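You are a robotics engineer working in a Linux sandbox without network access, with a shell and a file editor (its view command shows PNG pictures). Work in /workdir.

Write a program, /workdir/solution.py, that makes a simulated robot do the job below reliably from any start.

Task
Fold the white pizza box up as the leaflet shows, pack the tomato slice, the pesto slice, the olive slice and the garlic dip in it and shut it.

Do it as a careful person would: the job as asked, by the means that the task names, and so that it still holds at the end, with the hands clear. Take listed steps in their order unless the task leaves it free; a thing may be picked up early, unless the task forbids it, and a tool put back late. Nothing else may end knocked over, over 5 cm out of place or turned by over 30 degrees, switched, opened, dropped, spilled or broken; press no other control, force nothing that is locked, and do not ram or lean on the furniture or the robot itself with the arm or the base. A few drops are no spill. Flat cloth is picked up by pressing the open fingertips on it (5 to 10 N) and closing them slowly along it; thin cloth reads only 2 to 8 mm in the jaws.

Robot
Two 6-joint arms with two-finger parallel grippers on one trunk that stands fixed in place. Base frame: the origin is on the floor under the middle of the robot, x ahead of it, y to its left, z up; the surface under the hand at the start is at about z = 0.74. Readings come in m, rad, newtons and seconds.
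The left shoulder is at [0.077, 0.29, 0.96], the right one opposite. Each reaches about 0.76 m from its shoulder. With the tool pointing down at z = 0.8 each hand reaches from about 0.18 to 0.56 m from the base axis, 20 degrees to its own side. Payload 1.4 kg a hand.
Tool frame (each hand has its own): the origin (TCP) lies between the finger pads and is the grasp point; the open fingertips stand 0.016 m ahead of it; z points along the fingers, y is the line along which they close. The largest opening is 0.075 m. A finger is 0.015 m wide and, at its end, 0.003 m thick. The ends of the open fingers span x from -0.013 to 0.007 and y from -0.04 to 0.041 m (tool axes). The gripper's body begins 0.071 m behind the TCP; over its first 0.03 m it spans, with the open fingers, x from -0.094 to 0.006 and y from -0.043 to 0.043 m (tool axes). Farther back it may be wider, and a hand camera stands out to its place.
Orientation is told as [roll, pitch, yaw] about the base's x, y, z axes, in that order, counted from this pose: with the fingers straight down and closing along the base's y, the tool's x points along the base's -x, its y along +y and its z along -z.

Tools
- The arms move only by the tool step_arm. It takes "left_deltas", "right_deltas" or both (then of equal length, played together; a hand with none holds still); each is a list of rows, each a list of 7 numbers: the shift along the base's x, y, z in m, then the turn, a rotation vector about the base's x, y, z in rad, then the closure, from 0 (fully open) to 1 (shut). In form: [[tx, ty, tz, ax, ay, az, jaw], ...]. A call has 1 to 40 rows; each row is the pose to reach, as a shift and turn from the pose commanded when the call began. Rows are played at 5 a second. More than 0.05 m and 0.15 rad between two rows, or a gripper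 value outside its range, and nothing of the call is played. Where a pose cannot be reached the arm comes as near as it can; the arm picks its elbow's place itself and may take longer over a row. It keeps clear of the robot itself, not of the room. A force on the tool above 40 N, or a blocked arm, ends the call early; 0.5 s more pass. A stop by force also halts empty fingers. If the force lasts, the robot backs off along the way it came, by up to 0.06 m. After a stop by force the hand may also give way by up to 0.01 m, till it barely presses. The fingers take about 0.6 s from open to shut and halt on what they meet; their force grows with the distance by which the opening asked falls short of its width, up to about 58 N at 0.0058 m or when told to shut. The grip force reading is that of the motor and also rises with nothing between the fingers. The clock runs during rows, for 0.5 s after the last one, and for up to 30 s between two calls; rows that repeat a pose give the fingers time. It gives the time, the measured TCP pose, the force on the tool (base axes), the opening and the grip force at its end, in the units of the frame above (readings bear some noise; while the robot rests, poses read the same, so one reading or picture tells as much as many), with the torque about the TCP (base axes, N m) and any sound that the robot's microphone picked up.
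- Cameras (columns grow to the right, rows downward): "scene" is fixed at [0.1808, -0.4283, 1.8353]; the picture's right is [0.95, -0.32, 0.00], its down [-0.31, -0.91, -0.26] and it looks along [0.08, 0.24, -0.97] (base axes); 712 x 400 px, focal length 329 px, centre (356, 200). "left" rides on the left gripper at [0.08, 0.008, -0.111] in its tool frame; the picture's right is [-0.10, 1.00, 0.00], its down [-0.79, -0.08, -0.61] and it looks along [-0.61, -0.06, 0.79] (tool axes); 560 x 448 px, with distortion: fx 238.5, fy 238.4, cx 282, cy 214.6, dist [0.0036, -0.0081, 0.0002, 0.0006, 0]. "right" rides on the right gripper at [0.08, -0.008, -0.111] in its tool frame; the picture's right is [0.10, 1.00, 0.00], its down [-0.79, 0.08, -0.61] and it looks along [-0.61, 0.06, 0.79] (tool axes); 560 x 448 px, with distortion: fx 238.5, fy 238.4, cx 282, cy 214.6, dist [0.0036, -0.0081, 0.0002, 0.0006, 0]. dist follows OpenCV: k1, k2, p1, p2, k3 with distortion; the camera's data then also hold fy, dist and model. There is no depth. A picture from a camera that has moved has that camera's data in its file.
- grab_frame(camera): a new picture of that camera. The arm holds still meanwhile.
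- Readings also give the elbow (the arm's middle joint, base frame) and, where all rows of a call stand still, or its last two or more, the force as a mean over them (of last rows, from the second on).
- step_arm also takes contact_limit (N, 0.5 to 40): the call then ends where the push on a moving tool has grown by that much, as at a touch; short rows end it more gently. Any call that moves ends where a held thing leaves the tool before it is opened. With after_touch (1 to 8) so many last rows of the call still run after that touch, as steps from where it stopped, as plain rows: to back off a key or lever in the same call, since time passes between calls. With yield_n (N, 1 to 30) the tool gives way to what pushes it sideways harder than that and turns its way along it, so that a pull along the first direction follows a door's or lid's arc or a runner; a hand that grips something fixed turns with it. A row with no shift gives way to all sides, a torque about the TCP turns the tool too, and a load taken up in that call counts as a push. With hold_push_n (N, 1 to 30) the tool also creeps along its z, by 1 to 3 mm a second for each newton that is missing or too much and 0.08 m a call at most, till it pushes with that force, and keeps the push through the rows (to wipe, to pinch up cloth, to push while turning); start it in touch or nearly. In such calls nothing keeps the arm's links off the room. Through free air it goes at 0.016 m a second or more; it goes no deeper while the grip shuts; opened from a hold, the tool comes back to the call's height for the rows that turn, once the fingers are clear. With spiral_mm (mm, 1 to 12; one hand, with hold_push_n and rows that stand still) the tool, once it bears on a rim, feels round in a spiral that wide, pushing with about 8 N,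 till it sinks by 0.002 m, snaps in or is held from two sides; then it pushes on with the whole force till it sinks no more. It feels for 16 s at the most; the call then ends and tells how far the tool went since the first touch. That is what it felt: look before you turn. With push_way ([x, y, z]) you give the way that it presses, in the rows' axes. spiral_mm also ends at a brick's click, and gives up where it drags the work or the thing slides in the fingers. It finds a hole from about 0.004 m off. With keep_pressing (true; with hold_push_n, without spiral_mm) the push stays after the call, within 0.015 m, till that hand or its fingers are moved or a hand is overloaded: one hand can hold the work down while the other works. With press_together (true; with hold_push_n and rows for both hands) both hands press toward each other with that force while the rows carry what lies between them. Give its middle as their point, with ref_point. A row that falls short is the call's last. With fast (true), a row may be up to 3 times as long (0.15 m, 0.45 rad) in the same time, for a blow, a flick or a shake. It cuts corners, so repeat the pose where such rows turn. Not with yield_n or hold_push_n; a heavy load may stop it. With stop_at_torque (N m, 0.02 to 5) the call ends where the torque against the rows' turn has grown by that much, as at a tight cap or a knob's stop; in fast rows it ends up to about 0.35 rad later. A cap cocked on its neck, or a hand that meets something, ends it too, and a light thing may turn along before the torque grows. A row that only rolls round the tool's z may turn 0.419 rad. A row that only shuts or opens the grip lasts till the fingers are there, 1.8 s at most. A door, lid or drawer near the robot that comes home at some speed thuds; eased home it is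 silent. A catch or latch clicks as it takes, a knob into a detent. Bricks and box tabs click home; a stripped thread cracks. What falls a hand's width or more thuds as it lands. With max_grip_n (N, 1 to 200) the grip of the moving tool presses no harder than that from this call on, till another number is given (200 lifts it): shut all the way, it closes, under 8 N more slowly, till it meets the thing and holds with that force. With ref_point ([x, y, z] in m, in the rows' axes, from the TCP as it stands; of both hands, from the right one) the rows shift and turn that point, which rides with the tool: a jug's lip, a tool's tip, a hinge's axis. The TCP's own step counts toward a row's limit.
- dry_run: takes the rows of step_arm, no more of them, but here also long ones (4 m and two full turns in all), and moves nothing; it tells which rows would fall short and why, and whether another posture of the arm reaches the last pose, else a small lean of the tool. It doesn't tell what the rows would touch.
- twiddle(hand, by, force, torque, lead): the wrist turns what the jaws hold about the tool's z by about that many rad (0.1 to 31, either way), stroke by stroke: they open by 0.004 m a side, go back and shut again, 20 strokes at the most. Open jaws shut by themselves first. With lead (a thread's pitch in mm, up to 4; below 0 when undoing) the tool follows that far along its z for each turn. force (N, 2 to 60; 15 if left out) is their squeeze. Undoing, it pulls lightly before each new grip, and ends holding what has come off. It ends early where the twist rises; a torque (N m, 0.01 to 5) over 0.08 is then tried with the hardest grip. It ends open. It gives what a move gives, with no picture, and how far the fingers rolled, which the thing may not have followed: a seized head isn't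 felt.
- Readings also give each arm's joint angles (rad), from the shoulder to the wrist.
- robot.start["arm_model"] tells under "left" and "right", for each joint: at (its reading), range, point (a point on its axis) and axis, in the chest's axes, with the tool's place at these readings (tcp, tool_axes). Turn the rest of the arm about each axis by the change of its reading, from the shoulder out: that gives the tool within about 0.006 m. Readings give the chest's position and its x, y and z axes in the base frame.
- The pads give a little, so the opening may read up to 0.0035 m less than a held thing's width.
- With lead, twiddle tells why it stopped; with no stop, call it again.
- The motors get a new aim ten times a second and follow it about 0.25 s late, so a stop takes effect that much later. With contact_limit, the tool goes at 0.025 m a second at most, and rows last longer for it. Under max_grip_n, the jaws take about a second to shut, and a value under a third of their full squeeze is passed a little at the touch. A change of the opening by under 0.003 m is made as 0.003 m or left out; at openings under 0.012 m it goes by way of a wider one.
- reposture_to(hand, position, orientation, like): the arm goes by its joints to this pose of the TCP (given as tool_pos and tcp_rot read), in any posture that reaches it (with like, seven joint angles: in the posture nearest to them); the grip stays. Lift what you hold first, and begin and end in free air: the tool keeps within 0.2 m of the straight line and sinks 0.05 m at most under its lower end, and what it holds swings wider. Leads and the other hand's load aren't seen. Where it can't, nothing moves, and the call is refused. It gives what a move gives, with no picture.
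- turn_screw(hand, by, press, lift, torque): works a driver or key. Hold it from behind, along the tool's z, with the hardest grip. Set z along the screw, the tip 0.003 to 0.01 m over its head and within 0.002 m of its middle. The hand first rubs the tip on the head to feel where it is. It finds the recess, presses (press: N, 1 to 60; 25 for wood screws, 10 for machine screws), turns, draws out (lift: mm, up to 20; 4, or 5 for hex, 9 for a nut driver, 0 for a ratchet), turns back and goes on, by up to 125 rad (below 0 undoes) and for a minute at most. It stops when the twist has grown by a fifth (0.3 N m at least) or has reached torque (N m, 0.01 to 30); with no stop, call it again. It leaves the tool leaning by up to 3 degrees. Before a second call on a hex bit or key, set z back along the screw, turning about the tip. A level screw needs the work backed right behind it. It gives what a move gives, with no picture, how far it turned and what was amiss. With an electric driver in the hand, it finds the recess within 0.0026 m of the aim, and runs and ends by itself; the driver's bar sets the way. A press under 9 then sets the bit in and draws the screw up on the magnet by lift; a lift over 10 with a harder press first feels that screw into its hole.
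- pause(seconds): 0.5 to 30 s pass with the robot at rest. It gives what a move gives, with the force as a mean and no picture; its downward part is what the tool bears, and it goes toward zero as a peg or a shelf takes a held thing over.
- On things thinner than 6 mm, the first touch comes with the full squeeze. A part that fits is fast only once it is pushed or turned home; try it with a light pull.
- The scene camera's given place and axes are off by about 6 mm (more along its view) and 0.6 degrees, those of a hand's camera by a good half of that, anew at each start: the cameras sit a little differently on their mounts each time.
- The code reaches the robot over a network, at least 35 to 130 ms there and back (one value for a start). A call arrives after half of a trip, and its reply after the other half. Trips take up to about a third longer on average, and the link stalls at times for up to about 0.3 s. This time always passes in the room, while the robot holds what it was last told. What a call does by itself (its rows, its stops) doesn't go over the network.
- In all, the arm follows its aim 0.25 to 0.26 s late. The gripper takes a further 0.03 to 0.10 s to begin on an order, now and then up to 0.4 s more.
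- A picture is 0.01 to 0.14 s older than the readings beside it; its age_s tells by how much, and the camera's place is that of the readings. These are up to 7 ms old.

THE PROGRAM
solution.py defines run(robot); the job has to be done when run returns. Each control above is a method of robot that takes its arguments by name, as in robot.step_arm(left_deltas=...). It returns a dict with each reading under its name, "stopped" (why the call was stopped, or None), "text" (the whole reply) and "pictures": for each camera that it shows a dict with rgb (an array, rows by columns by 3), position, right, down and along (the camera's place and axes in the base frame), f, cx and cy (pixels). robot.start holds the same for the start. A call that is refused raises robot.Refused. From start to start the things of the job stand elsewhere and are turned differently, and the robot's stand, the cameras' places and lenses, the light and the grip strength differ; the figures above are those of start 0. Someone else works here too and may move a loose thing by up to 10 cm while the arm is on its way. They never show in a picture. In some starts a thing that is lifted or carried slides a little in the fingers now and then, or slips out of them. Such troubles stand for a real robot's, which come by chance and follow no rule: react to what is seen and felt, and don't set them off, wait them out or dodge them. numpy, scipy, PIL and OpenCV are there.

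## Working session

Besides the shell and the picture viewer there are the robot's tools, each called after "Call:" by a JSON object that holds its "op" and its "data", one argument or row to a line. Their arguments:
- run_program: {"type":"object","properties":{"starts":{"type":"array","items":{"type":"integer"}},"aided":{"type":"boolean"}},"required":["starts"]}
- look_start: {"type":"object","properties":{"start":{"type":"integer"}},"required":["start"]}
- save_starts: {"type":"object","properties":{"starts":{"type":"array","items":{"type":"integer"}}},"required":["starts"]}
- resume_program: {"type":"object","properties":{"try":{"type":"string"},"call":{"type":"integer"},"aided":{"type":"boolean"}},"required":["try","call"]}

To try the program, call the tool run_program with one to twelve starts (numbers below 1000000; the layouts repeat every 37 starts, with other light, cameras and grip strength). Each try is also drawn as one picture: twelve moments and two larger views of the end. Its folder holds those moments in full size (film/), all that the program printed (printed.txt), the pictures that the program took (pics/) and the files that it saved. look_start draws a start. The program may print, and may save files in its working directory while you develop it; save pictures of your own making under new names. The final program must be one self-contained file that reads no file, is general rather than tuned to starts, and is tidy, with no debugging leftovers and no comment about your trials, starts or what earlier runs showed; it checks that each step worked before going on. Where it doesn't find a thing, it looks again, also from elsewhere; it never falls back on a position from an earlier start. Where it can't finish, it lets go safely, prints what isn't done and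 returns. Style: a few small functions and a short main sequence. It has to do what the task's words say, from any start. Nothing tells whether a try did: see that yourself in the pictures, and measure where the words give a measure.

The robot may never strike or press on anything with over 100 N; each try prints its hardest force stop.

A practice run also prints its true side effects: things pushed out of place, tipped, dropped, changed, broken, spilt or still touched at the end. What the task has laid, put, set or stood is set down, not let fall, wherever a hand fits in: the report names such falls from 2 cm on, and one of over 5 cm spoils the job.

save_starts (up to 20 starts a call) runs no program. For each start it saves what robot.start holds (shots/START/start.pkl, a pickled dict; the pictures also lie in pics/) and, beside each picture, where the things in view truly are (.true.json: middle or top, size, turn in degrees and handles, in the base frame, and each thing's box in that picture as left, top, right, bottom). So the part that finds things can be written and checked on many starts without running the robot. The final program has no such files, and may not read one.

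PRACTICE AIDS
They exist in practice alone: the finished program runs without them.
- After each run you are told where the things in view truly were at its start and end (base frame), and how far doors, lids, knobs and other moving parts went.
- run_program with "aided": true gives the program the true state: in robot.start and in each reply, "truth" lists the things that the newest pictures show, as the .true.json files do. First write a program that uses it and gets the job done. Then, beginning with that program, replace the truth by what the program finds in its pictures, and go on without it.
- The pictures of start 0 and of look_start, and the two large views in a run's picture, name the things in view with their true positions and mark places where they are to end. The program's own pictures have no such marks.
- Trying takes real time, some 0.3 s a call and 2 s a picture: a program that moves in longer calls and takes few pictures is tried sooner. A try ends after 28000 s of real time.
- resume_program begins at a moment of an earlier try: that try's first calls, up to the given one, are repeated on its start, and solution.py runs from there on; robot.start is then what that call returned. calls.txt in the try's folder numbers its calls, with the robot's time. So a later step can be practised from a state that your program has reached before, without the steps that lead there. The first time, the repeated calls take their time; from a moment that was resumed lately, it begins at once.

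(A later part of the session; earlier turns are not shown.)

```bash
cd /workdir; cat src/b_box.py src/e_job.py src/m_main.py src/y_dev.py
```

```text
# ---------------------------------------------------------------- the blank

CARD = 3.0
# A panel hangs on its parent by a crease through `hinge`; flat, it extends from there along `out`.
Panel = namedtuple("Panel", "parent hinge out corners")


def whole(half):
    return half + [(-x, y) for x, y in half[::-1]]


def blank():
    panels = {
        "floor": Panel(None, (0, 0), (0, 1), whole([(91.5, 96.5), (91.5, -96.5)])),
        "front wall": Panel("floor", (0, 96.5), (0, 1), whole([(93, 149.5), (93, 96.5)])),
        "wall top": Panel("front wall", (0, 149.5), (0, 1), whole([(88.5, 156.5), (88.5, 149.5)])),
        "inner wall": Panel("wall top", (0, 156.5), (0, 1), whole([(85, 207), (88, 156.5)])),
        "back wall": Panel("floor", (0, -96.5), (0, -1), whole([(91.5, -96.5), (91.5, -149.5)])),
        "lid": Panel("back wall", (0, -149.5), (0, -1), whole([(87, -149.5), (87, -333)])),
        "flap": Panel("lid", (0, -333), (0, -1), whole([(82, -333), (70, -378)])),
    }
    ear = [(94.5, 93), (94.5, 152), (131, 152), (143, 134), (143, 93)]
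    wing = [(87, -155), (95, -157), (104, -163), (113, -173), (122, -185), (132, -204), (132, -309), (87, -326)]
    for name, s in (("far", 1), ("near", -1)):
        side = name + " side"
        panels[side] = Panel("floor", (91.5 * s, 0), (s, 0), [(x * s, y) for x, y in
                                                              ((91.5, 93), (145, 93), (145, -93), (91.5, -93))])
        panels[name + " wing"] = Panel("lid", (87 * s, -250), (s, 0), [(x * s, y) for x, y in wing])
        for end, e in (("front", 1), ("back", -1)):
            panels[f"{name} {end} ear"] = Panel(side, (118 * s, 93 * e), (0, e), [(x * s, y * e) for x, y in ear])
    return {name: p._replace(corners=np.float32(p.corners)) for name, p in panels.items()}


PANELS = blank()
NAMES = list(PANELS)


def panel_edges():
    """Points round each panel: its number, the panel creased to it there (or -1), flat place and outward direction."""
    found = []
    slots = [np.float32([(s - 18.3, 87.3), (s + 18.3, 87.3), (s + 18.3, 91.7), (s - 18.3, 91.7)]) for s in (-50.4, 50.4)]
    shapes = [(i, p.corners, 1) for i, p in enumerate(PANELS.values())] + [(0, slot, -1) for slot in slots]
    for number, corners, sense in shapes:
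        for a, b in zip(corners, np.roll(corners, -1, 0)):
            out = unit(b - a)[::-1] * (1, -1) * sense * np.sign(cv2.contourArea(corners, True))
            count = max(1, int(np.linalg.norm(b - a) / 6))
            for point in a + np.outer((np.arange(count) + 0.5) / count, b - a):
                partner = max(i if i != number and cv2.pointPolygonTest(p.corners, tuple(point + 0.5 * out), False) >= 0
                              else -1 for i, p in enumerate(PANELS.values()))
                beyond = 1.0 if partner >= 0 else 2.5 * (point[1] > 206.9 and 34 < abs(point[0]) < 66)
                found.append((number, partner, *(point + beyond * out), 0, *out, 0))
    found = np.array(found)
    return found[:, 0].astype(int), found[:, 1].astype(int), found[:, 2:5], found[:, 5:]


EDGE_PANEL, EDGE_PARTNER, EDGE_POINT, EDGE_OUT = panel_edges()


def lineage(name):
    return [] if name is None else [name] + lineage(PANELS[name].parent)


CARRIES = np.array([[other in lineage(name) for other in NAMES] for name in NAMES])


def panel_frames(place, angles):
    """Origin and axes of each panel's flat coordinates, for the box at (x, y, yaw) with these crease angles."""
    frames = {None: (np.array([place[0], place[1], TABLE + CARD / 2]), turn(Z, place[2]))}
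    for (name, panel), angle in zip(PANELS.items(), angles):
        origin, axes = frames[panel.parent]
        hinge, fold = np.r_[panel.hinge, 0], turn(np.cross([*panel.out, 0], Z), angle)
        frames[name] = origin + axes @ (hinge - fold @ hinge), axes @ fold
    return np.array([frames[n][0] for n in NAMES]), np.array([frames[n][1] for n in NAMES])


def hidden(points, eye, origins, axes):
    """Which points lie behind a panel, seen from the eye."""
    covered = np.zeros(len(points), bool)
    for panel, origin, frame in zip(PANELS.values(), origins, axes):
        far, near = (points - origin) @ frame, (eye - origin) @ frame
        cross = far + (near - far) * (far[:, 2] / (far[:, 2] - near[2] + 1e-9))[:, None]
        sides = np.roll(panel.corners, -1, 0) - panel.corners
        arms = cross[:, None, :2] - panel.corners
        wind = sides[:, 0] * arms[..., 1] - sides[:, 1] * arms[..., 0]
        covered |= (far[:, 2] * near[2] < 0) & ((wind > 0).all(1) | (wind < 0).all(1))
    return covered


def distance_to(points, panel, origin, frame):
    """Distances of points from a panel's middle plane, within its outline."""
    local = (points - origin) @ frame
    outward = unit(np.roll(panel.corners, -1, 0) - panel.corners)[:, ::-1] * (1, -1)
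    outward = outward * np.sign(cv2.contourArea(panel.corners, True))
    beyond = np.sum((local[:, None, :2] - panel.corners) * outward, -1).max(1)
    return np.hypot(np.maximum(beyond, 0), local[:, 2])


# ---------------------------------------------------------------- working at the box

REST = {"left": np.array([290.0, 330, 940]), "right": np.array([290.0, -400, 940])}


def facing(heading, lean=(0, 0, 0)):
    """Tool orientation: the camera looks toward heading, the hand leans along the vector lean (degrees long)."""
    return spin(np.radians(np.cross(Z, lean))) @ turn(Z, heading) @ DOWN


def other(hand):
    return HANDS[hand == "left"]


def bearing(hand, target):
    return np.degrees(np.arctan2(*(target - SHOULDER[hand])[1::-1]))


class Job:
    """The robot's two arms, and what is known of the box and of the food."""

    def __init__(self, robot):
        self.robot, self.sight, self.foods = robot, Sight(robot), {}
        self.arms = {hand: Arm(robot, hand, self.sight.state[FAULT[hand]]) for hand in HANDS}
        reply = robot.pause(seconds=0.5)
        for hand, arm in self.arms.items():
            arm.reply, arm.ordered = reply, read_pose(reply, hand)
            picture = self.grab(hand)
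            (eye, axes), (pos, rot) = told_pose(picture), arm.ordered
            self.sight.mount[hand] = rot.T @ (eye - pos), rot.T @ axes
            self.sight.lens[hand] = dict(picture, clear=self.sight.clear_view(hand, picture))

    def grab(self, camera):
        return self.robot.grab_frame(camera=camera)["pictures"][camera]

    @property
    def place(self):
        return self.sight.state[PLACE].copy()

    @property
    def yaw(self):
        return self.sight.state[2]

    def way(self, x, y, z=0):
        """A direction of the box frame in the base frame."""
        return turn(Z, self.yaw) @ (x, y, z)

    def at(self, x, y, z=0):
        """A point of the box frame in the base frame."""
        return np.r_[self.sight.state[:2], TABLE] + self.way(x, y, z)

    def panel(self, name, angles={}):
        """Origin and axes of a panel's flat coordinates, were these creases at these angles."""
        origins, frames = panel_frames(self.place, [angles.get(other, self.sight.angle(other)) for other in NAMES])
        return origins[NAMES.index(name)], frames[NAMES.index(name)]

    def snap(self, hand, aim):
        self.travel(hand, aim)
        return self.grab(hand)

    def views(self, hand, target):
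        """Aims in reach and in free air from which the hand's camera sees target."""
        aims = [view_of(target, bearing(hand, target) + swing, pitch, side, distance) for swing in (-90, -45, 0, 45, 90)
                for pitch in (-15, 5, 25, 45) for side in (-30, 0, 30) for distance in (250, 310)]
        return [aim for aim in aims if self.arms[hand].margin([aim]) > 0.12 and self.room([aim]) > 45]

    def look(self, hand, names=()):
        """Updates the belief from the two views that tell most about the named creases, or from the next best."""
        origins, frames = panel_frames(self.sight.state[PLACE], self.sight.state[ANGLES])
        target = np.mean([origins[i] + frames[i] @ [*PANELS[NAMES[i]].corners.mean(0), 0]
                          for i in map(NAMES.index, names or ["floor"])], 0)
        aims = self.views(hand, target)
        told = np.array([self.sight.telling(self.sight.lens[hand], aim.point, aim.rot @ self.sight.mount[hand][1], names)
                         for aim in aims])
        for _ in range(3):
            known, pictures = 0, []
            for _ in range(2):
                best = np.argmin(np.sum(1 / (known + told + 2), 1))
                known = known + told[best]
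                told[[np.linalg.norm(aim.point - aims[best].point) < 90 for aim in aims]] = 0
                pictures.append(self.snap(hand, aims[best]))
            if self.sight.fit(hand, pictures):
                return
        raise Failed("the box is not to be seen")

    def approach(self, hand, aim):
        """Travels to an aim close over the box, and sees there by how much the fingertips are off."""
        arm, picture, expected = self.arms[hand], self.snap(hand, aim), self.place
        if self.sight.fit(hand, [picture], slack=4):
            slack, eye = self.sight.state[SLACK], self.sight.camera(hand, picture, self.sight.state)[0]
            arm.trim = slack[:3] + np.cross(slack[3:], arm.where()[0] - eye)
        if np.hypot(*(self.place - expected)[:2]) > 18:
            raise Failed("the box has been moved")

    def travel(self, hand, aim):
        """Brings the hand through free air to an aim, by the lowest way that is clear of the box."""
        arm = self.arms[hand]
        arm.trim = np.zeros(3)
        here = Aim(*arm.where(), arm.ordered_gap)
        tip = aim.point + aim.rot @ np.subtract(here.at, aim.at)
        there = aim._replace(point=tip, at=here.at, push=here.push)

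        def room(way):
            poses = [arm.ordered]
            for stop in way:
                poses += arm.poses_to(poses[-1], arm.order_for(stop)[0], 180)
            poses = [true_pose(hand, joints(hand, *pose)[0], arm.fault) for pose in poses]
            return self.room([Aim(*pose, max(here.gap, aim.gap), (0, 0, 0)) for pose in poses])

        def raised(stop, height, ahead=0):
            return stop._replace(point=np.maximum(stop.point, (ahead, -np.inf, TABLE + height)))

        ways = [[there]] + [[raised(here, height), raised(there, height), there] for height in (100, 150, 220, 300)]
        ways += [[raised(here, height), raised(here, height, ahead), raised(there, height, ahead), raised(there, height), there]
                 for height in (100, 150, 220) for ahead in (320, 370)]
        ways = [way for way in ways if arm.margin(way) > 0] or ways[:1]
        enough = min(25, self.room([here]) - 2, self.room([there]) - 2)
        arm.move(next((way for way in ways if room(way) >= enough), None) or max(ways, key=room), wait=0.2)
        if np.linalg.norm(arm.miss(there)) > 3:
            arm.ordered = read_pose(arm.reply, hand)
            arm.move([there], wait=0.2)

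    def room(self, aims, besides=()):
        """Least distance of the hand, beyond its fingertips, from the table and from the box's panels."""
        points = np.vstack([hand_at(aim) for aim in aims])
        frames = zip(PANELS.items(), *panel_frames(self.sight.state[PLACE], self.sight.state[ANGLES]))
        plate = np.maximum(points[:, 0] - PLATE_FRONT + 15, PLATE_BOTTOM - points[:, 2]).min()
        return min(points[:, 2].min() - TABLE, plate, *(distance_to(points, panel, origin, frame).min()
                                                        for (name, panel), origin, frame in frames if name not in besides))

    def apart(self, hand, aims, partner=None):
        """Least distance between an arm at these aims and the other arm, as it stands or at the aim partner."""
        second = self.arms[other(hand)]
        q = second.order_for(partner)[2] if partner else joints(second.hand, *read_pose(second.reply, second.hand))[0]
        centres, radii = arm_balls(second.hand, q, partner.gap if partner else second.gap)
        balls = [arm_balls(hand, self.arms[hand].order_for(aim)[2], aim.gap) for aim in aims]
        return min((cdist(centres, points) - radii[:, None] - sizes).min() for points, sizes in balls)

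    def rest(self, hand):
        if np.linalg.norm(self.arms[hand].where()[0] - REST[hand]) > 15:
            self.travel(hand, Aim(REST[hand], facing(0)))

    def let_go(self, hand):
        """Opens a hand that is down at the work, and lifts it off."""
        arm = self.arms[hand]
        point, rot = arm.where()
        arm.ordered, gap = read_pose(arm.reply, hand), min(OPEN, arm.gap + 20)
        ways = [[Aim(point, rot, gap)] * 4 + [Aim(point + way, rot, gap)] for way in (70 * Z, -70 * rot[:, 2], 20 * Z, 0)]
        if point[2] < TABLE + 110:
            arm.move(max(ways, key=lambda way: min(arm.margin(way), 0)), speed=80)

    def withdraw(self):
        for step in (self.let_go, self.rest):
            for hand in HANDS:
                with suppress(Failed):
                    step(hand)


def reachable(job, hand, target, rots, path):
    """The first of the orientations, leant toward the shoulder as need be, that keeps path(rot) well in reach."""
    inward = unit((SHOULDER[hand] - target) * (1, 1, 0))
    rots = [spin(np.radians(lean) * np.cross(Z, inward)) @ rot for lean in range(0, 41, 5) for rot in rots]
    return max(rots, key=lambda rot: min(job.arms[hand].margin(path(rot)), 0.12))


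def view_of(target, heading, pitch, side, distance):
    """An aim from which a hand's camera sees target in the clear part of its picture."""
    rot = facing(heading, turn(Z, heading) @ (-pitch, side, 0))
    return Aim(target - distance * rot @ unit(np.array([-0.3, 0, 1])), rot, at=(80, 0, -111))


def calibrate(job):
    """Finds the blank, then learns the faults of each arm from several views of it."""
    picture = job.grab("scene")
    score, job.sight.state[PLACE] = find_blank(job.sight.prepare("scene", picture), *told_pose(picture))
    job.sight.fit("scene", [picture])
    job.rest("left")
    for hand, spots in (("right", ((0, 60), (0, -120))), ("left", ((0, 150), (0, 100)))):
        arm, seen = job.arms[hand], 0
        for i, (swing, pitch, side) in enumerate(((0, 10, 0), (75, 0, 20), (-75, 10, -20), (0, 40, 0), (75, 25, -20), (-75, 30, 20))):
            target = job.at(*spots[i % 2])
            ahead = bearing(hand, target)
            for lean in range(0, 60, 10):
                aim = view_of(target, ahead + swing, pitch, 0, 270)
                tilt = turn(turn(Z, ahead) @ Y, -lean) @ turn(turn(Z, ahead) @ X, side)
                aim = aim._replace(point=target + tilt @ (aim.point - target), rot=tilt @ aim.rot)
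                if arm.margin([aim]) > 0.15 and (aim.point + aim.rot @ (-80, 0, 127))[2] > TABLE + 60:
                    picture = job.snap(hand, aim)
                    job.sight.fit(hand, [picture])
                    if seen < 3:
                        job.sight.learn_mount(hand, picture)
                    seen += 1
                    break
        job.rest(hand)


# ---------------------------------------------------------------- the job

STATION = np.array([386.0, -92, 2])           # where both hands reach all round the box


def bring_box(job):
    """Slides the box to where the next fold is made."""
    if min(job.sight.angle("far side"), job.sight.angle("near side")) > 80:
        job.rest("left")
        shift(job, STATION)
    else:
        drag(job)


def do(job, step, *details):
    """Does a step; after a mishap it clears the hands, finds the box anew and tries again."""
    for tries_left in (3, 2, 1, 0):
        try:
            if step is not clear_table:
                bring_box(job)
            step(job, *details)
            save(job, step.__name__ + ''.join(str(d)[:7].replace(' ', '') for d in details[:1]))
            return
        except Failed as mishap:
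            note(job, f'MISHAP {mishap}')
            if not tries_left:
                raise
            job.withdraw()
            job.sight.loosen(10, 3)
            job.look("right")


def run(robot):
    job = Job(robot)
    try:
        calibrate(job)
        do(job, clear_table)
        for side in ("far", "near"):
            do(job, crease, side + " side", 53.5, 155, 83)
        do(job, crease, "wall top", 57.5, 128, 11)
        for side in ("far", "near"):
            do(job, fold_front_ear, side)
        do(job, roll_front)
        do(job, fold_back_ears)
        for name in ("flap", "far wing", "near wing"):
            do(job, crease, name, 45, 128, 80)
        do(job, raise_lid)
        for name, place in zip([DIP, *SLICES], PLACES):
            do(job, pack, name, *place)
        do(job, shut_lid)
    except Failed as trouble:
        print("Not finished:", trouble)
    job.withdraw()


import pickle, os, time, traceback
np.set_printoptions(precision=1, suppress=True, linewidth=170)
TRUE = {n: n.replace('far', 'left').replace('near', 'right').replace('wing', 'lid wing').replace('flap', 'lid flap') for n in NAMES}
class Spy:
    def __init__(s, robot): s.r, s.start, s.Refused, s.T, s.n, s.last = robot, robot.start, robot.Refused, {}, 0, robot.start; s.upd(robot.start)
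    def upd(s, r):
        s.T.update({t['name'].replace('white pizza box ', ''): t for t in r.get('truth') or []})
        s.fresh = {t['name'].replace('white pizza box ', '') for t in r.get('truth') or []}
        if 'left_tool_pos' in r: s.last = r
    def __getattr__(s, k):
        def call(**kw):
            r = getattr(s.r, k)(**kw); s.n += 1; s.upd(r)
            extra = [l[:150] for l in r['text'].split('\n') if k != 'grab_frame' and not l.startswith(('left_', 'right_', 'chest', 'time', 'stopped', 'stops so far')) and 'allow a turn' not in l and l.strip()]
            if r.get('stopped') or extra: print('[!', s.n, (r.get('stopped') or '').split(';')[0].split('(the read')[0].replace('stopped in row', '').replace('the held thing left the tool', 'LEFT')[:90], *extra, end='] ')
            return r
        return call
    def pick(s, n): return int(abs(s.start['left_tool_pos'][0]) * 1e4 + 0.5) % n
    def place(s):
        b = s.T.get('white pizza box')
        return np.array([b['centre'][0] * 1000, b['centre'][1] * 1000, b['yaw'] % 360 - 180]) if b else np.zeros(3)
    def food(s, n, box=False):
        t = s.T.get(n)
        if not t: return np.zeros(3)
        c = np.array(t['centre']) * 1000; b = s.place()
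        if box: return np.r_[turn(Z, -b[2]) @ (c - (b[0], b[1], 740)), (t['yaw'] - b[2] + 90) % 180 - 90, t.get('tilt', 0)].round().astype(int)
        return np.array([c[0], c[1], t['yaw'] % 180])
    def angle(s, n): return s.T[TRUE[n]]['now'] if TRUE[n] in s.fresh and n != 'floor' else np.nan
    def angles(s): return {n: round(s.angle(n)) for n in NAMES if abs(s.angle(n)) > 2}
def note(job, text, *names, hand='right', end='\n'):
    if text.startswith('MISHAP'):
        job.mishaps = getattr(job, 'mishaps', 0) + 1
        if job.mishaps > 3: print(text); print('=' * 2600); raise SystemExit
    if job is None: return print(text, end=end)
    s = job.robot; r = s.last
    print(text, '|', *['%.0f' % s.angle(n) for n in names], 'g%.0f/%.0f' % (r[hand + '_finger_gap'] * 1000, r[hand + '_grip_force']), 'F%d,%d,%d' % tuple(np.round(r[hand + '_force'])), 'box%d,%d,%d' % tuple(s.place().round(0)), s.T.get('white pizza box', {}).get('tilt') or '')
_fit = Sight.fit
def fit(self, name, picture, **kw):
    before = (self.state.copy(), self.cover.copy()); self.met = np.zeros(1); ok = _fit(self, name, picture, **kw); s = self.robot
    true = np.array([s.angle(k) for k in NAMES]); err = self.state[ANGLES] - true
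    pickle.dump((name, picture, before, self.mount, s.place(), true), open('fit_%03d.pkl' % s.n, 'wb'))
    if not ok or np.nanmax(np.r_[0, abs(err)]) > 9.5: print('{see', s.n, name[0], '%d/%d' % (self.met.sum(), len(self.met)), self.state[PLACE] - s.place(), *['%s %.0f%+.0f' % (k, t, e) for k, t, e in zip(NAMES, true.tolist(), err.tolist()) if abs(e) > 9.5], end='} ')
    return ok
Sight.fit = fit
T0 = time.time()
def save(job, tag):
    print('== %s call %d t %.0f' % (tag, job.robot.n, job.robot.last['time']))
    pickle.dump(dict(state=job.sight.state, cover=job.sight.cover, mount=job.sight.mount, lens=job.sight.lens, n=job.robot.n, extra={k: v for k, v in job.__dict__.items() if k not in ('robot', 'sight', 'arms', 'look')},
                     arms={h: (a.ordered, a.ordered_gap, {k: v for k, v in a.reply.items() if k != 'pictures'}) for h, a in job.arms.items()}), open('ck_%s.pkl' % tag, 'wb'))
def load(robot, path):
    c = pickle.load(open('/workdir/runs/' + path + '.pkl', 'rb')); job = Job.__new__(Job); job.robot = Spy(robot); job.sight = Sight(job.robot); job.robot.n = c['n']
    job.sight.state[:], job.sight.cover, job.sight.mount = c['state'], c['cover'], c['mount']; job.sight.lens = c['lens']; job.arms = {}; job.foods = {}; job.__dict__.update(c['extra'])
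    for h in HANDS:
        a = job.arms[h] = Arm.__new__(Arm); a.trim = np.zeros(3); a.clicks = 0; a.grip = 200; a.robot, a.hand, a.fault = job.robot, h, job.sight.state[FAULT[h]]; a.ordered, a.ordered_gap, a.reply = c['arms'][h]
    return job
_run = run
def run(robot):
    _run(Spy(robot)); print('=' * 2600)
```

```bash
cd /workdir; cat src/f_fold.py src/g_two.py
```

```text
# ---------------------------------------------------------------- creasing a panel that lies on the table

def pinch_gap(anchor, length, fold, lean):
    """Opening at which the outer finger touches a panel, with the inner fingertip `anchor` inside the crease."""
    if fold - lean > 90:
        return ((anchor - 2) * sin(fold) + 1.5 + 1.5 * cos(fold)) / sin(fold - lean)
    return (anchor - 2) * cos(lean) + length * cos(fold - lean) + 1.5 * sin(fold - lean) - 1.5


def pinch_aims(name, grasp, place):
    """Gives a function that makes the aims of a pinch across a crease of the box at this place."""
    along, sense, tilt = grasp
    out = turn(Z, place[2]) @ [*PANELS[name].out, 0]
    crease = np.cross(Z, out)
    point = [*place[:2], TABLE + CARD] + turn(Z, place[2]) @ [*PANELS[name].hinge, 0] + crease * along
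    upright = turn(out, tilt) @ np.array([sense * crease, sense * out, -Z]).T

    def aim(anchor, lean, gap, height=0.0, press=0.0, squeeze=0.0):
        return Aim(point - out * anchor + Z * height, turn(crease, -lean) @ upright, max(0, gap - squeeze),
                   (-6 * np.sign(upright[2, 0].round(2)), -sense * (gap / 2 + 2), TIP), -press * (Z + out * 0.25 * (squeeze > 0)))
    return aim


def best_pinch(job, name, path, spots, tilts=range(-30, 31, 10), later=lambda grasp: []):
    """The pinch that best keeps the aims path(aim) clear of the box, and these and later(grasp) in reach."""
    def rate(grasp):
        aims = path(pinch_aims(name, grasp, job.place))
        return job.arms["right"].margin(aims + later(grasp)), job.room(aims[1:], (name, "inner wall"))

    def cost(grasp):
        margin, room = rate(grasp)
        return abs(grasp[2]) / 300 + abs(grasp[0]) / 1000 - min(margin, 0.2) - min(room, 6) / 20 + 10 * (margin < 0.02)

    return min(((along, sense, tilt) for along in spots for sense in (1, -1) for tilt in tilts), key=cost)


def land(arm, aim, press):
    """Sets the fingertips down and presses; aim(height, press) makes the aims. Gives the height at which they rest."""
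    arm.move([aim(4, 0), aim(-1, 0), aim(-1, 2), aim(-1, 6)], speed=90)
    level = arm.miss(aim(0, 6))[2]
    arm.move([aim(level, share * press) for share in (0.5, 0.7, 0.85, 1)])
    return level


def nudge(job, name, length, fold, bend):
    """Holds the card down with the inner finger, and rolls the panel up with the outer one, by bend at most."""
    arm = job.arms["right"]
    anchor, rise = min(length, 71 - length * cos(fold)), length * sin(fold)
    start, roll, press = (-2, 30, 20) if fold < 3 else (0, 38, 19) if fold < 18 else (0, 37, 18)
    steep, gap = fold > 34, pinch_gap(anchor, length, fold, start)
    wide = min(OPEN, gap + 9)
    grasp = best_pinch(job, name, lambda aim: [aim(anchor, 0, OPEN, 80), aim(anchor, start, wide, 0, press),
                                               aim(anchor, roll, 55, 0, press), aim(anchor, roll, 15 if steep else 55, 0, press)],
                       (-50, -25, 0, 25, 50) if "side" in name else (-25, 0, 20))
    job.approach("right", pinch_aims(name, grasp, job.place)(anchor, start, OPEN, rise + 20))
    aim = pinch_aims(name, grasp, job.place)
    level = land(arm, lambda height, push: aim(anchor, start, wide, height, push), press)
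    if fold < 3:
        inner = np.array(aim(anchor, start, wide).at)
        start += np.degrees((arm.where(inner)[0][2] - arm.where(inner * (1, -1, 1))[0][2] - 2.3) / wide)
        arm.move([aim(anchor, start, wide, level, press)])
    arm.move([aim(anchor, start, 71 if wide > 71 else gap, level, press)]
             + [aim(anchor, start, gap, level, press, 8 if fold < 8 else 5)] * 3, grip=13)
    note(None, f'{name} {fold:.0f} {grasp} lev {level:.1f} gap {arm.gap:.0f}/{gap:.0f}', end=' ')
    inside, path = anchor + (arm.gap - gap) * (not steep), []
    for lean in np.arange(roll, start + 1, -4)[::-1]:
        top = min(bend, lean + np.degrees(np.arcsin(min(1, (inside * sin(lean) + rise) / length))))
        gap = pinch_gap(inside, length, top, lean)
        path.append(aim(anchor, lean, gap, level, press, 8 - 3 * lean / roll if fold < 8 else 2 + 2 * lean / roll * (not steep)))
    if steep:
        top = min(bend, roll + np.degrees(np.arccos((2.3 - inside) * cos(roll) / length)))
        path += [aim(anchor, roll, width, level, press, 2) for width in np.arange(pinch_gap(inside - 2, length, top, roll), gap, 3.2)[::-1]]
    held = arm.move(path, wait=9 if steep else 5 * (fold >= 3), grip=20 if steep else 13)
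    note(None, f'top {top:.0f} is {job.robot.angle(name):.0f}', end=' ')
    if held:
        arm.move([aim(anchor, lean, gap, level, push) for lean, gap, push in
                  np.linspace((roll, arm.gap + 3, press), (roll / 2, max(arm.gap + 12, 55), 6), 7)])
    point, rot = arm.where()
    arm.move([Aim(point + 5 * Z, rot, min(OPEN, arm.gap + 8)), Aim(point + 25 * Z, rot), aim(anchor, 0, OPEN, 70)])
    return min(0.72 * top - 12, 86)


def crease(job, name, length, bend, goal):
    """Works on a crease till it stays at goal or beyond."""
    seen = "inner wall" if name == "wall top" else name
    for _ in range(10):
        fold = job.sight.angle(seen)
        if fold > goal:
            return
        bend = min(bend + 5 * (fold > 0.55 * bend), 158)
        job.sight.expect(seen, nudge(job, name, length, fold, bend), 12)
        for other_name, panel in PANELS.items():
            if name in (other_name, panel.parent) and other_name != seen and (name != seen or job.sight.angle(seen) > 70):
                job.sight.expect(other_name, -8 if name == seen else 3, 3.9)
        job.sight.loosen(10, 3)
        job.look("right", [seen])
        note(job, f'-> {job.sight.angle(seen):.0f}', seen)
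    raise Failed(f"the {name} does not stay up")


def take_wall(job, name, spots, tilts=range(-30, 31, 10), later=lambda grasp: []):
    """Shuts the right hand on an upright side wall. Gives the grasp."""
    arm = job.arms["right"]
    grasp = best_pinch(job, name, lambda aim: [aim(20, 0, 40, 75), aim(20, 0, 40, 20)], spots, tilts, later)
    job.approach("right", pinch_aims(name, grasp, job.place)(37, 0, OPEN, 70))
    aim = pinch_aims(name, grasp, job.place)
    arm.move([aim(20, 0, 36, 60), aim(20, 0, 36, 15), aim(2, 0, 0, 15)], speed=120, wait=1.6, grip=50)
    if not 0.3 < arm.gap < 8:
        let_wall_go(job, name, grasp)
        raise Failed(f"the fingers missed the {name}")
    return grasp


def let_wall_go(job, name, grasp):
    aim = pinch_aims(name, grasp, job.place)
    job.arms["right"].move([aim(17, 0, 30, 15)] * 3 + [aim(17, 0, 30, 70)], speed=120)


def shift(job, goal):
    """Takes the box by its far side and slides it to goal, turning it early on the way."""
    for _ in range(4):
        if np.hypot(*(goal - job.place)[:2]) < 12 and abs(goal[2] - job.yaw) < 3.5:
            return
        grasp = take_wall(job, "far side", (-30, 0, 30),
                          later=lambda grasp: [pinch_aims("far side", grasp, goal)(20, 0, 40, height) for height in (20, 75)])
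        places = job.place + (goal - job.place) * np.minimum(np.outer(np.linspace(0, 1, 7), (1, 1, 2)), 1)
        job.arms["right"].move([pinch_aims("far side", grasp, place)(2, 0, 0, 15.5) for place in places], speed=80, wait=0.4)
        job.sight.state[PLACE] = goal
        let_wall_go(job, "far side", grasp)
        job.sight.loosen(6, 3)
        job.look("right", ["far side"])
        note(job, f'shifted {job.place}')
    raise Failed("the box does not come to its place")


def drag(job):
    """Slides the blank under two fingertips to where the right hand reaches round both its sides."""
    arm = job.arms["right"]
    for _ in range(5):
        step = np.r_[np.clip(job.place[:2], (385, -380), (410, -150)) - job.place[:2], 0]
        if abs(step[0]) < 16 and abs(step[1]) < 35:
            return
        spot = job.at(0, 0, CARD)

        def aim(rot, share, height, press=0):
            return Aim(spot + share * step + height * Z, rot, push=press * (0.35 * (share > 0) * unit(step) - Z))

        rot = reachable(job, "right", spot, [facing(bearing("right", spot))], lambda rot: [aim(rot, 0, 70), aim(rot, 0, 0, 14)])
        job.approach("right", aim(rot, 0, 70))
        level = land(arm, lambda height, press: aim(rot, 0, height, press), 14)
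        arm.move([aim(rot, share, level, 14) for share in np.linspace(0.1, 1, 6)], speed=60, wait=0.2)
        arm.move([aim(rot, 1, 2), aim(rot, 1, 20)], speed=60)
        job.sight.state[PLACE] += step
        job.sight.loosen(15, 4)
        job.look("right")
        note(job, f'drag {step} level {level:.1f} {job.place}')
    raise Failed("the blank does not slide")


# ---------------------------------------------------------------- one hand holds the box, the other folds

SHUT_TIP = np.array([(x, s * y, z) for xs, y, z in (((-6, 6), 3, TIP), ((-20, 6), 7, 0)) for x in xs for s in (1, -1)])
HEEL = np.array([-93, 0, -64.7])             # the corner of the gripper's body that lies behind the fingers
ROLL = ["front wall", "wall top", "inner wall"]


def side_of(hand):
    return 1 if hand == "left" else -1


def hold(job, hand, y, z=CARD, press=20):
    """Presses the box onto the table with the shut fingertips, leaning away from the other hand. Gives the way out."""
    def aim(height, push, rot):
        return Aim(job.at(0, y, z + height), rot, 4, push=-push * Z)

    rot = reachable(job, hand, job.at(0, y), [facing(job.yaw, job.way(0, 22 * side_of(hand)))],
                    lambda rot: [aim(0, press, rot), aim(85, 0, rot)])
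    job.approach(hand, aim(85, 0, rot)._replace(gap=OPEN))
    job.arms[hand].move([aim(85, 0, rot)] * 3)
    level = land(job.arms[hand], lambda height, push: aim(height, push, rot), press)
    note(None, f'hold {level:.1f}', end=' ')
    return [aim(level, press / 2, rot), aim(level + 3, 0, rot), aim(80, 0, rot)]


def sweep(job, name, spot, rot, angles, force):
    """Aims that lower the shut fingertips behind a panel and push it, at a spot on it, through these angles."""
    def aim(angle, push=0, height=0):
        origin, frame = job.panel(name, {name: angle})
        normal = frame[:, 2]
        reach = ((SHUT_TIP - (0, 0, TIP)) @ rot.T @ normal).max()
        return Aim(origin + frame @ (*spot, -CARD / 2) - reach * normal + height * Z, rot, 0, push=push * normal)

    return [aim(angles[0] - 14, height=38), aim(angles[0] - 14)] + [aim(angle, force) for angle in angles]


def fold_ear(job, hand, name, bend):
    """Sweeps an ear round its crease and holds it bent."""
    arm, spot = job.arms[hand], np.sign(PANELS[name].hinge) * (125, 137)

    def path(rot):
        return sweep(job, name, spot, rot, np.linspace(job.sight.angle(name), bend, 16), 1.5)

    rots = [facing(job.yaw - side_of(hand) * 90, job.way(x, 30 * side_of(hand))) for x in (0, 10)]
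    first = path(reachable(job, hand, path(DOWN)[0].point, rots, path))[0]
    job.approach(hand, first._replace(point=first.point + 8 * Z, gap=OPEN))
    bending = path(first.rot)
    arm.move(bending[:1] * 3 + bending[1:], speed=100, wait=9)
    note(job, f'{name} miss {arm.miss(bending[-1])}', name, PANELS[name].parent, hand=hand)
    arm.move(sweep(job, name, spot, first.rot, np.linspace(85, bend, 6), 0)[::-1], speed=100)
    job.sight.expect(name, 0.6 * bend, 8)


def fold_front_ear(job, side):
    """The right hand holds a side wall upright, the left one folds its ear in."""
    wall, ear, sign = side + " side", side + " front ear", 1 if side == "far" else -1
    for _ in range(3):
        grasp = take_wall(job, wall, [-65 * sign], [30 * sign])
        job.sight.expect(wall, 90, 2)
        fold_ear(job, "left", ear, 146)
        job.rest("left")
        let_wall_go(job, wall, grasp)
        job.sight.expect(wall, 88, 3)
        job.sight.loosen(5, 2)
        job.look("right", [ear])
        note(job, f'-> {job.sight.angle(ear):.0f}', ear, wall)
        if job.sight.angle(ear) > 76:
            return
    raise Failed(f"the {ear} does not stay in")


def fold_back_ears(job):
    """The left hand holds the floor down, the right one folds the ears in."""
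    names = [side + " back ear" for side in ("far", "near")]
    for _ in range(3):
        job.rest("right")
        leave = hold(job, "left", 35)
        for name in names:
            if job.sight.angle(name) < 76:
                fold_ear(job, "right", name, 144)
        job.arms["left"].move(leave)
        job.rest("left")
        job.sight.loosen(4, 2)
        job.look("right", names)
        note(job, f'-> {[round(job.sight.angle(name)) for name in names]}', *names)
        if min(map(job.sight.angle, names)) > 76:
            return
    raise Failed("the back ears do not stay in")


def roll_aim(job, x, tilt, wall, top, inner, radius, lean, push, spare):
    """The inner fingertip pushes on the inner wall; the outer one stands off the front wall by spare."""
    origin, frame = job.panel("inner wall", dict(zip(ROLL, (wall, top, inner))))
    point, forward = origin + frame @ (x, 156.5 + radius, -CARD / 2 - 1.5), job.way(0, 1)
    gap = np.clip(((job.at(0, 98 + 53 * cos(wall) + spare) - point) @ forward - 1.5) / cos(lean), 0, OPEN)
    force = push * frame[:, 2]
    if spare <= 0 and wall > 89:
        force = force * Z - 3 * forward
    return Aim(point, turn(forward, tilt) @ facing(job.yaw, lean * forward), gap, (-3, -gap / 2 - 1.5, TIP), force)


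def roll_over(job):
    """Lifts the front wall by its free end and rolls that over the ears; False if the hand was stopped."""
    arm, (wall, top, inner) = job.arms["left"], map(job.sight.angle, ROLL)
    keys = [(-55, 20, 90, 25, 75, 37, 22, 7, 2), (-58, 26, 90, 30, 115, 36, 6, 7, 0), (-58, 26, 90, 55, 120, 34, 0, 0, -1)]
    if wall + top + inner < 60:
        keys = [(0, 0, wall + 8, top, inner + 5, 42, 43, 2, -30), (-20, 3, 45, top + 8, inner + 12, 38, 40, 4, -20),
                (-45, 12, 90, 20, inner + 30, 37, 30, 5, 10)] + keys
        edge, rot = 96.5 + 53 * cos(wall) + 57.5 * cos(wall + top + inner), roll_aim(job, *keys[0]).rot
        job.approach("left", Aim(job.at(0, edge + 25, 75), rot))
        scoop = [Aim(job.at(0, edge + out, z), rot, 0) for out, z in ((25, 60),) * 3 + ((22, 5), (10, 4), (-3, 5))]
    else:
        keys = [(-45, 12, 90, 20, 50, 37, 38, 0, 3)] + keys
        scoop = [Aim(job.at(-45, y, z), roll_aim(job, *keys[0]).rot, at=(-3, OPEN / 2 + 1.5, TIP))
                 for y, z in ((158, 75), (152, 20), (125, 22), (102, 27))]
        job.approach("left", scoop[0])
    if not arm.move(scoop, speed=100):
        return False
    return arm.move([roll_aim(job, *key) for a, b in zip(keys, keys[1:]) for key in np.linspace(a, b, 7)[1:]], speed=70, grip=25)


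def press_tabs(job):
    """The fingers draw the inner wall over the slots; then the gripper's heel presses on it till both tabs click home."""
    arm = job.arms["left"]

    def heel(push, gap, height=0):
        aims = [Aim(job.at(55, 92.5, 58 + height), facing(job.yaw, job.way(lean, 0)), gap, HEEL, -push * Z) for lean in range(26, 18, -1)]
        return max(aims, key=lambda aim: min(arm.margin([aim._replace(push=-29 * Z), aim._replace(push=0 * Z)]), 0.03))

    for _ in range(10):
        arm.move([heel(0, 0, 4), heel(0, 0, 12)], speed=20, wait=0.6, grip=58)
        note(job, 'lift', *ROLL, hand='left', end=' ')
        for push, grip in ((8, 25), (28, 25), (28, 10), (28, 4), (31, 4)) * int(arm.gap < 10.5):
            if not arm.clicks:
                arm.move([heel(push, 0)], speed=40, wait=1, grip=grip)
        if arm.clicks:
            arm.move([heel(28, 11)], wait=1.6)
            break
        wider = arm.gap + 5
        arm.move([heel(0, wider, 12)] * 2 + [heel(0, wider, 3)], speed=60, wait=0.2)
    note(job, f'clicks {arm.clicks}', *ROLL, hand='left')
    gap, away = (25, job.at(-55, 92, 75)) if arm.clicks else (60, job.at(-55, 77, 100))
    arm.move([heel(10 * bool(arm.clicks), arm.gap + 2)] + [heel(0, gap, 5)] * 3 + [Aim(away, facing(job.yaw), gap)], speed=100)


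def roll_front(job):
    """The right hand holds the floor down, the left one rolls the front wall over and locks it."""
    job.rest("left")
    leave = hold(job, "right", -40, press=24)
    job.arms["left"].clicks = 0
    if roll_over(job):
        press_tabs(job)
    else:
        job.let_go("left")
    job.arms["right"].move(leave)
    locked = job.arms["left"].clicks > 0
    for name, angle in zip(ROLL, (90, 88, 92) if locked else (55, 28, 72)):
        job.sight.expect(name, angle, 2 if locked else 10)
    job.rest("left")
    job.sight.loosen(4, 2)
    job.look("right", ROLL)
    note(job, f'-> {[round(job.sight.angle(name)) for name in ROLL]}', *ROLL)
    if sum(map(job.sight.angle, ROLL)) < 250:
        raise Failed("the front wall's tabs do not lock")


def raise_lid(job):
    """Takes the lid by its flap and swings it up together with the back wall."""
    def aim(grasp, angle, gap=0, out=0):
        held, hinge, pivot = pinch_aims("flap", grasp, job.place)(2, 0, gap, 15), job.way(-1, 0), job.at(0, -96.5, CARD / 2)
        rot = turn(hinge, min(angle * 0.8, 42)) @ held.rot
        return Aim(pivot + turn(hinge, angle) @ (held.point - pivot) - out * rot[:, 2], rot, gap, (held.at[0], 0, TIP))

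    arm = job.arms["right"]
    job.rest("right")
    leave = hold(job, "left", 35)
    grasp = take_wall(job, "flap", (-20, 0, 20), later=lambda grasp: [aim(grasp, 90), aim(grasp, 45, 40, 50)])
    arm.move([aim(grasp, angle) for angle in np.linspace(0, 88, 13)], speed=120, wait=1)
    note(job, f'up {arm.miss(aim(grasp, 90))}', 'back wall', 'lid', 'flap')
    arm.move([aim(grasp, angle) for angle in np.linspace(88, 45, 6)] + [aim(grasp, 45, 40)] * 3 + [aim(grasp, 45, 40, 50)], speed=120)
    job.arms["left"].move(leave)
    for name, angle, spread in (("back wall", 25, 10), ("lid", 0, 3.9), ("flap", 80, 3.9)):
        job.sight.expect(name, angle, spread)
    job.rest("left")
    job.sight.loosen(4, 2)
    job.look("right", ["back wall", "lid"])
    note(job, f"-> {job.sight.angle('back wall'):.0f} {job.sight.angle('lid'):.0f}", 'back wall', 'lid', 'flap')
    if job.sight.angle("back wall") < 10:
        raise Failed("the lid does not stay raised")


def shut_lid(job):
    """The left fingers hold the front wall and guide the flap in, while the right ones push the lid over."""
    def aim(wall, lid, radius, lean, off, push=1.5):
        origin, frame = job.panel("lid", {"back wall": wall, "lid": lid})
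        return Aim(origin + frame @ (0, -149.5 - radius, -off), facing(job.yaw, job.way(-15, -lean)), 0, push=push * frame[:, 2])

    arm, wall, lid = job.arms["right"], job.sight.angle("back wall"), job.sight.angle("lid")
    leave = hold(job, "left", 90, 55, press=12)
    job.travel("right", aim(wall, lid, 215, 35, 35, 0))
    keys = [(wall, lid, 165, 35, 10), (90, lid, 165, 30, 5), (90, 45, 140, 22, 3), (90, 82, 110, 20, 2)]
    path = [aim(*key) for a, b in zip(keys, keys[1:]) for key in np.linspace(a, b, 9)[1:]]
    arm.move([aim(wall, lid, 165, 35, 35, 0)] + path, speed=100, wait=0.4)
    note(job, 'tucked', 'back wall', 'lid', 'flap', 'far wing', 'near wing')
    job.arms["left"].move(leave)
    job.rest("left")
    for push, wait in ((4, 1), (10, 1), (18, 1), (5, 8)):
        arm.move([aim(90, 90, 130, 15, 1.5, push)], speed=60, wait=wait)
        note(job, f'push {push}', 'back wall', 'lid', 'flap', 'far wing', 'near wing')
    arm.move([aim(90, 90, 130, 15, off, 0) for off in (1.5, 40)], speed=40, wait=3)
    for name in ("back wall", "lid", "flap", "far wing", "near wing"):
        job.sight.expect(name, 90, 10 if name == "lid" else 2)
    job.sight.loosen(8, 2)
    job.look("right", ["lid"])
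    note(job, f"-> {job.sight.angle('lid'):.0f}", 'back wall', 'lid', 'flap', 'far wing', 'near wing')
    if job.sight.angle("lid") < 84:
        raise Failed("the lid does not stay shut")
```

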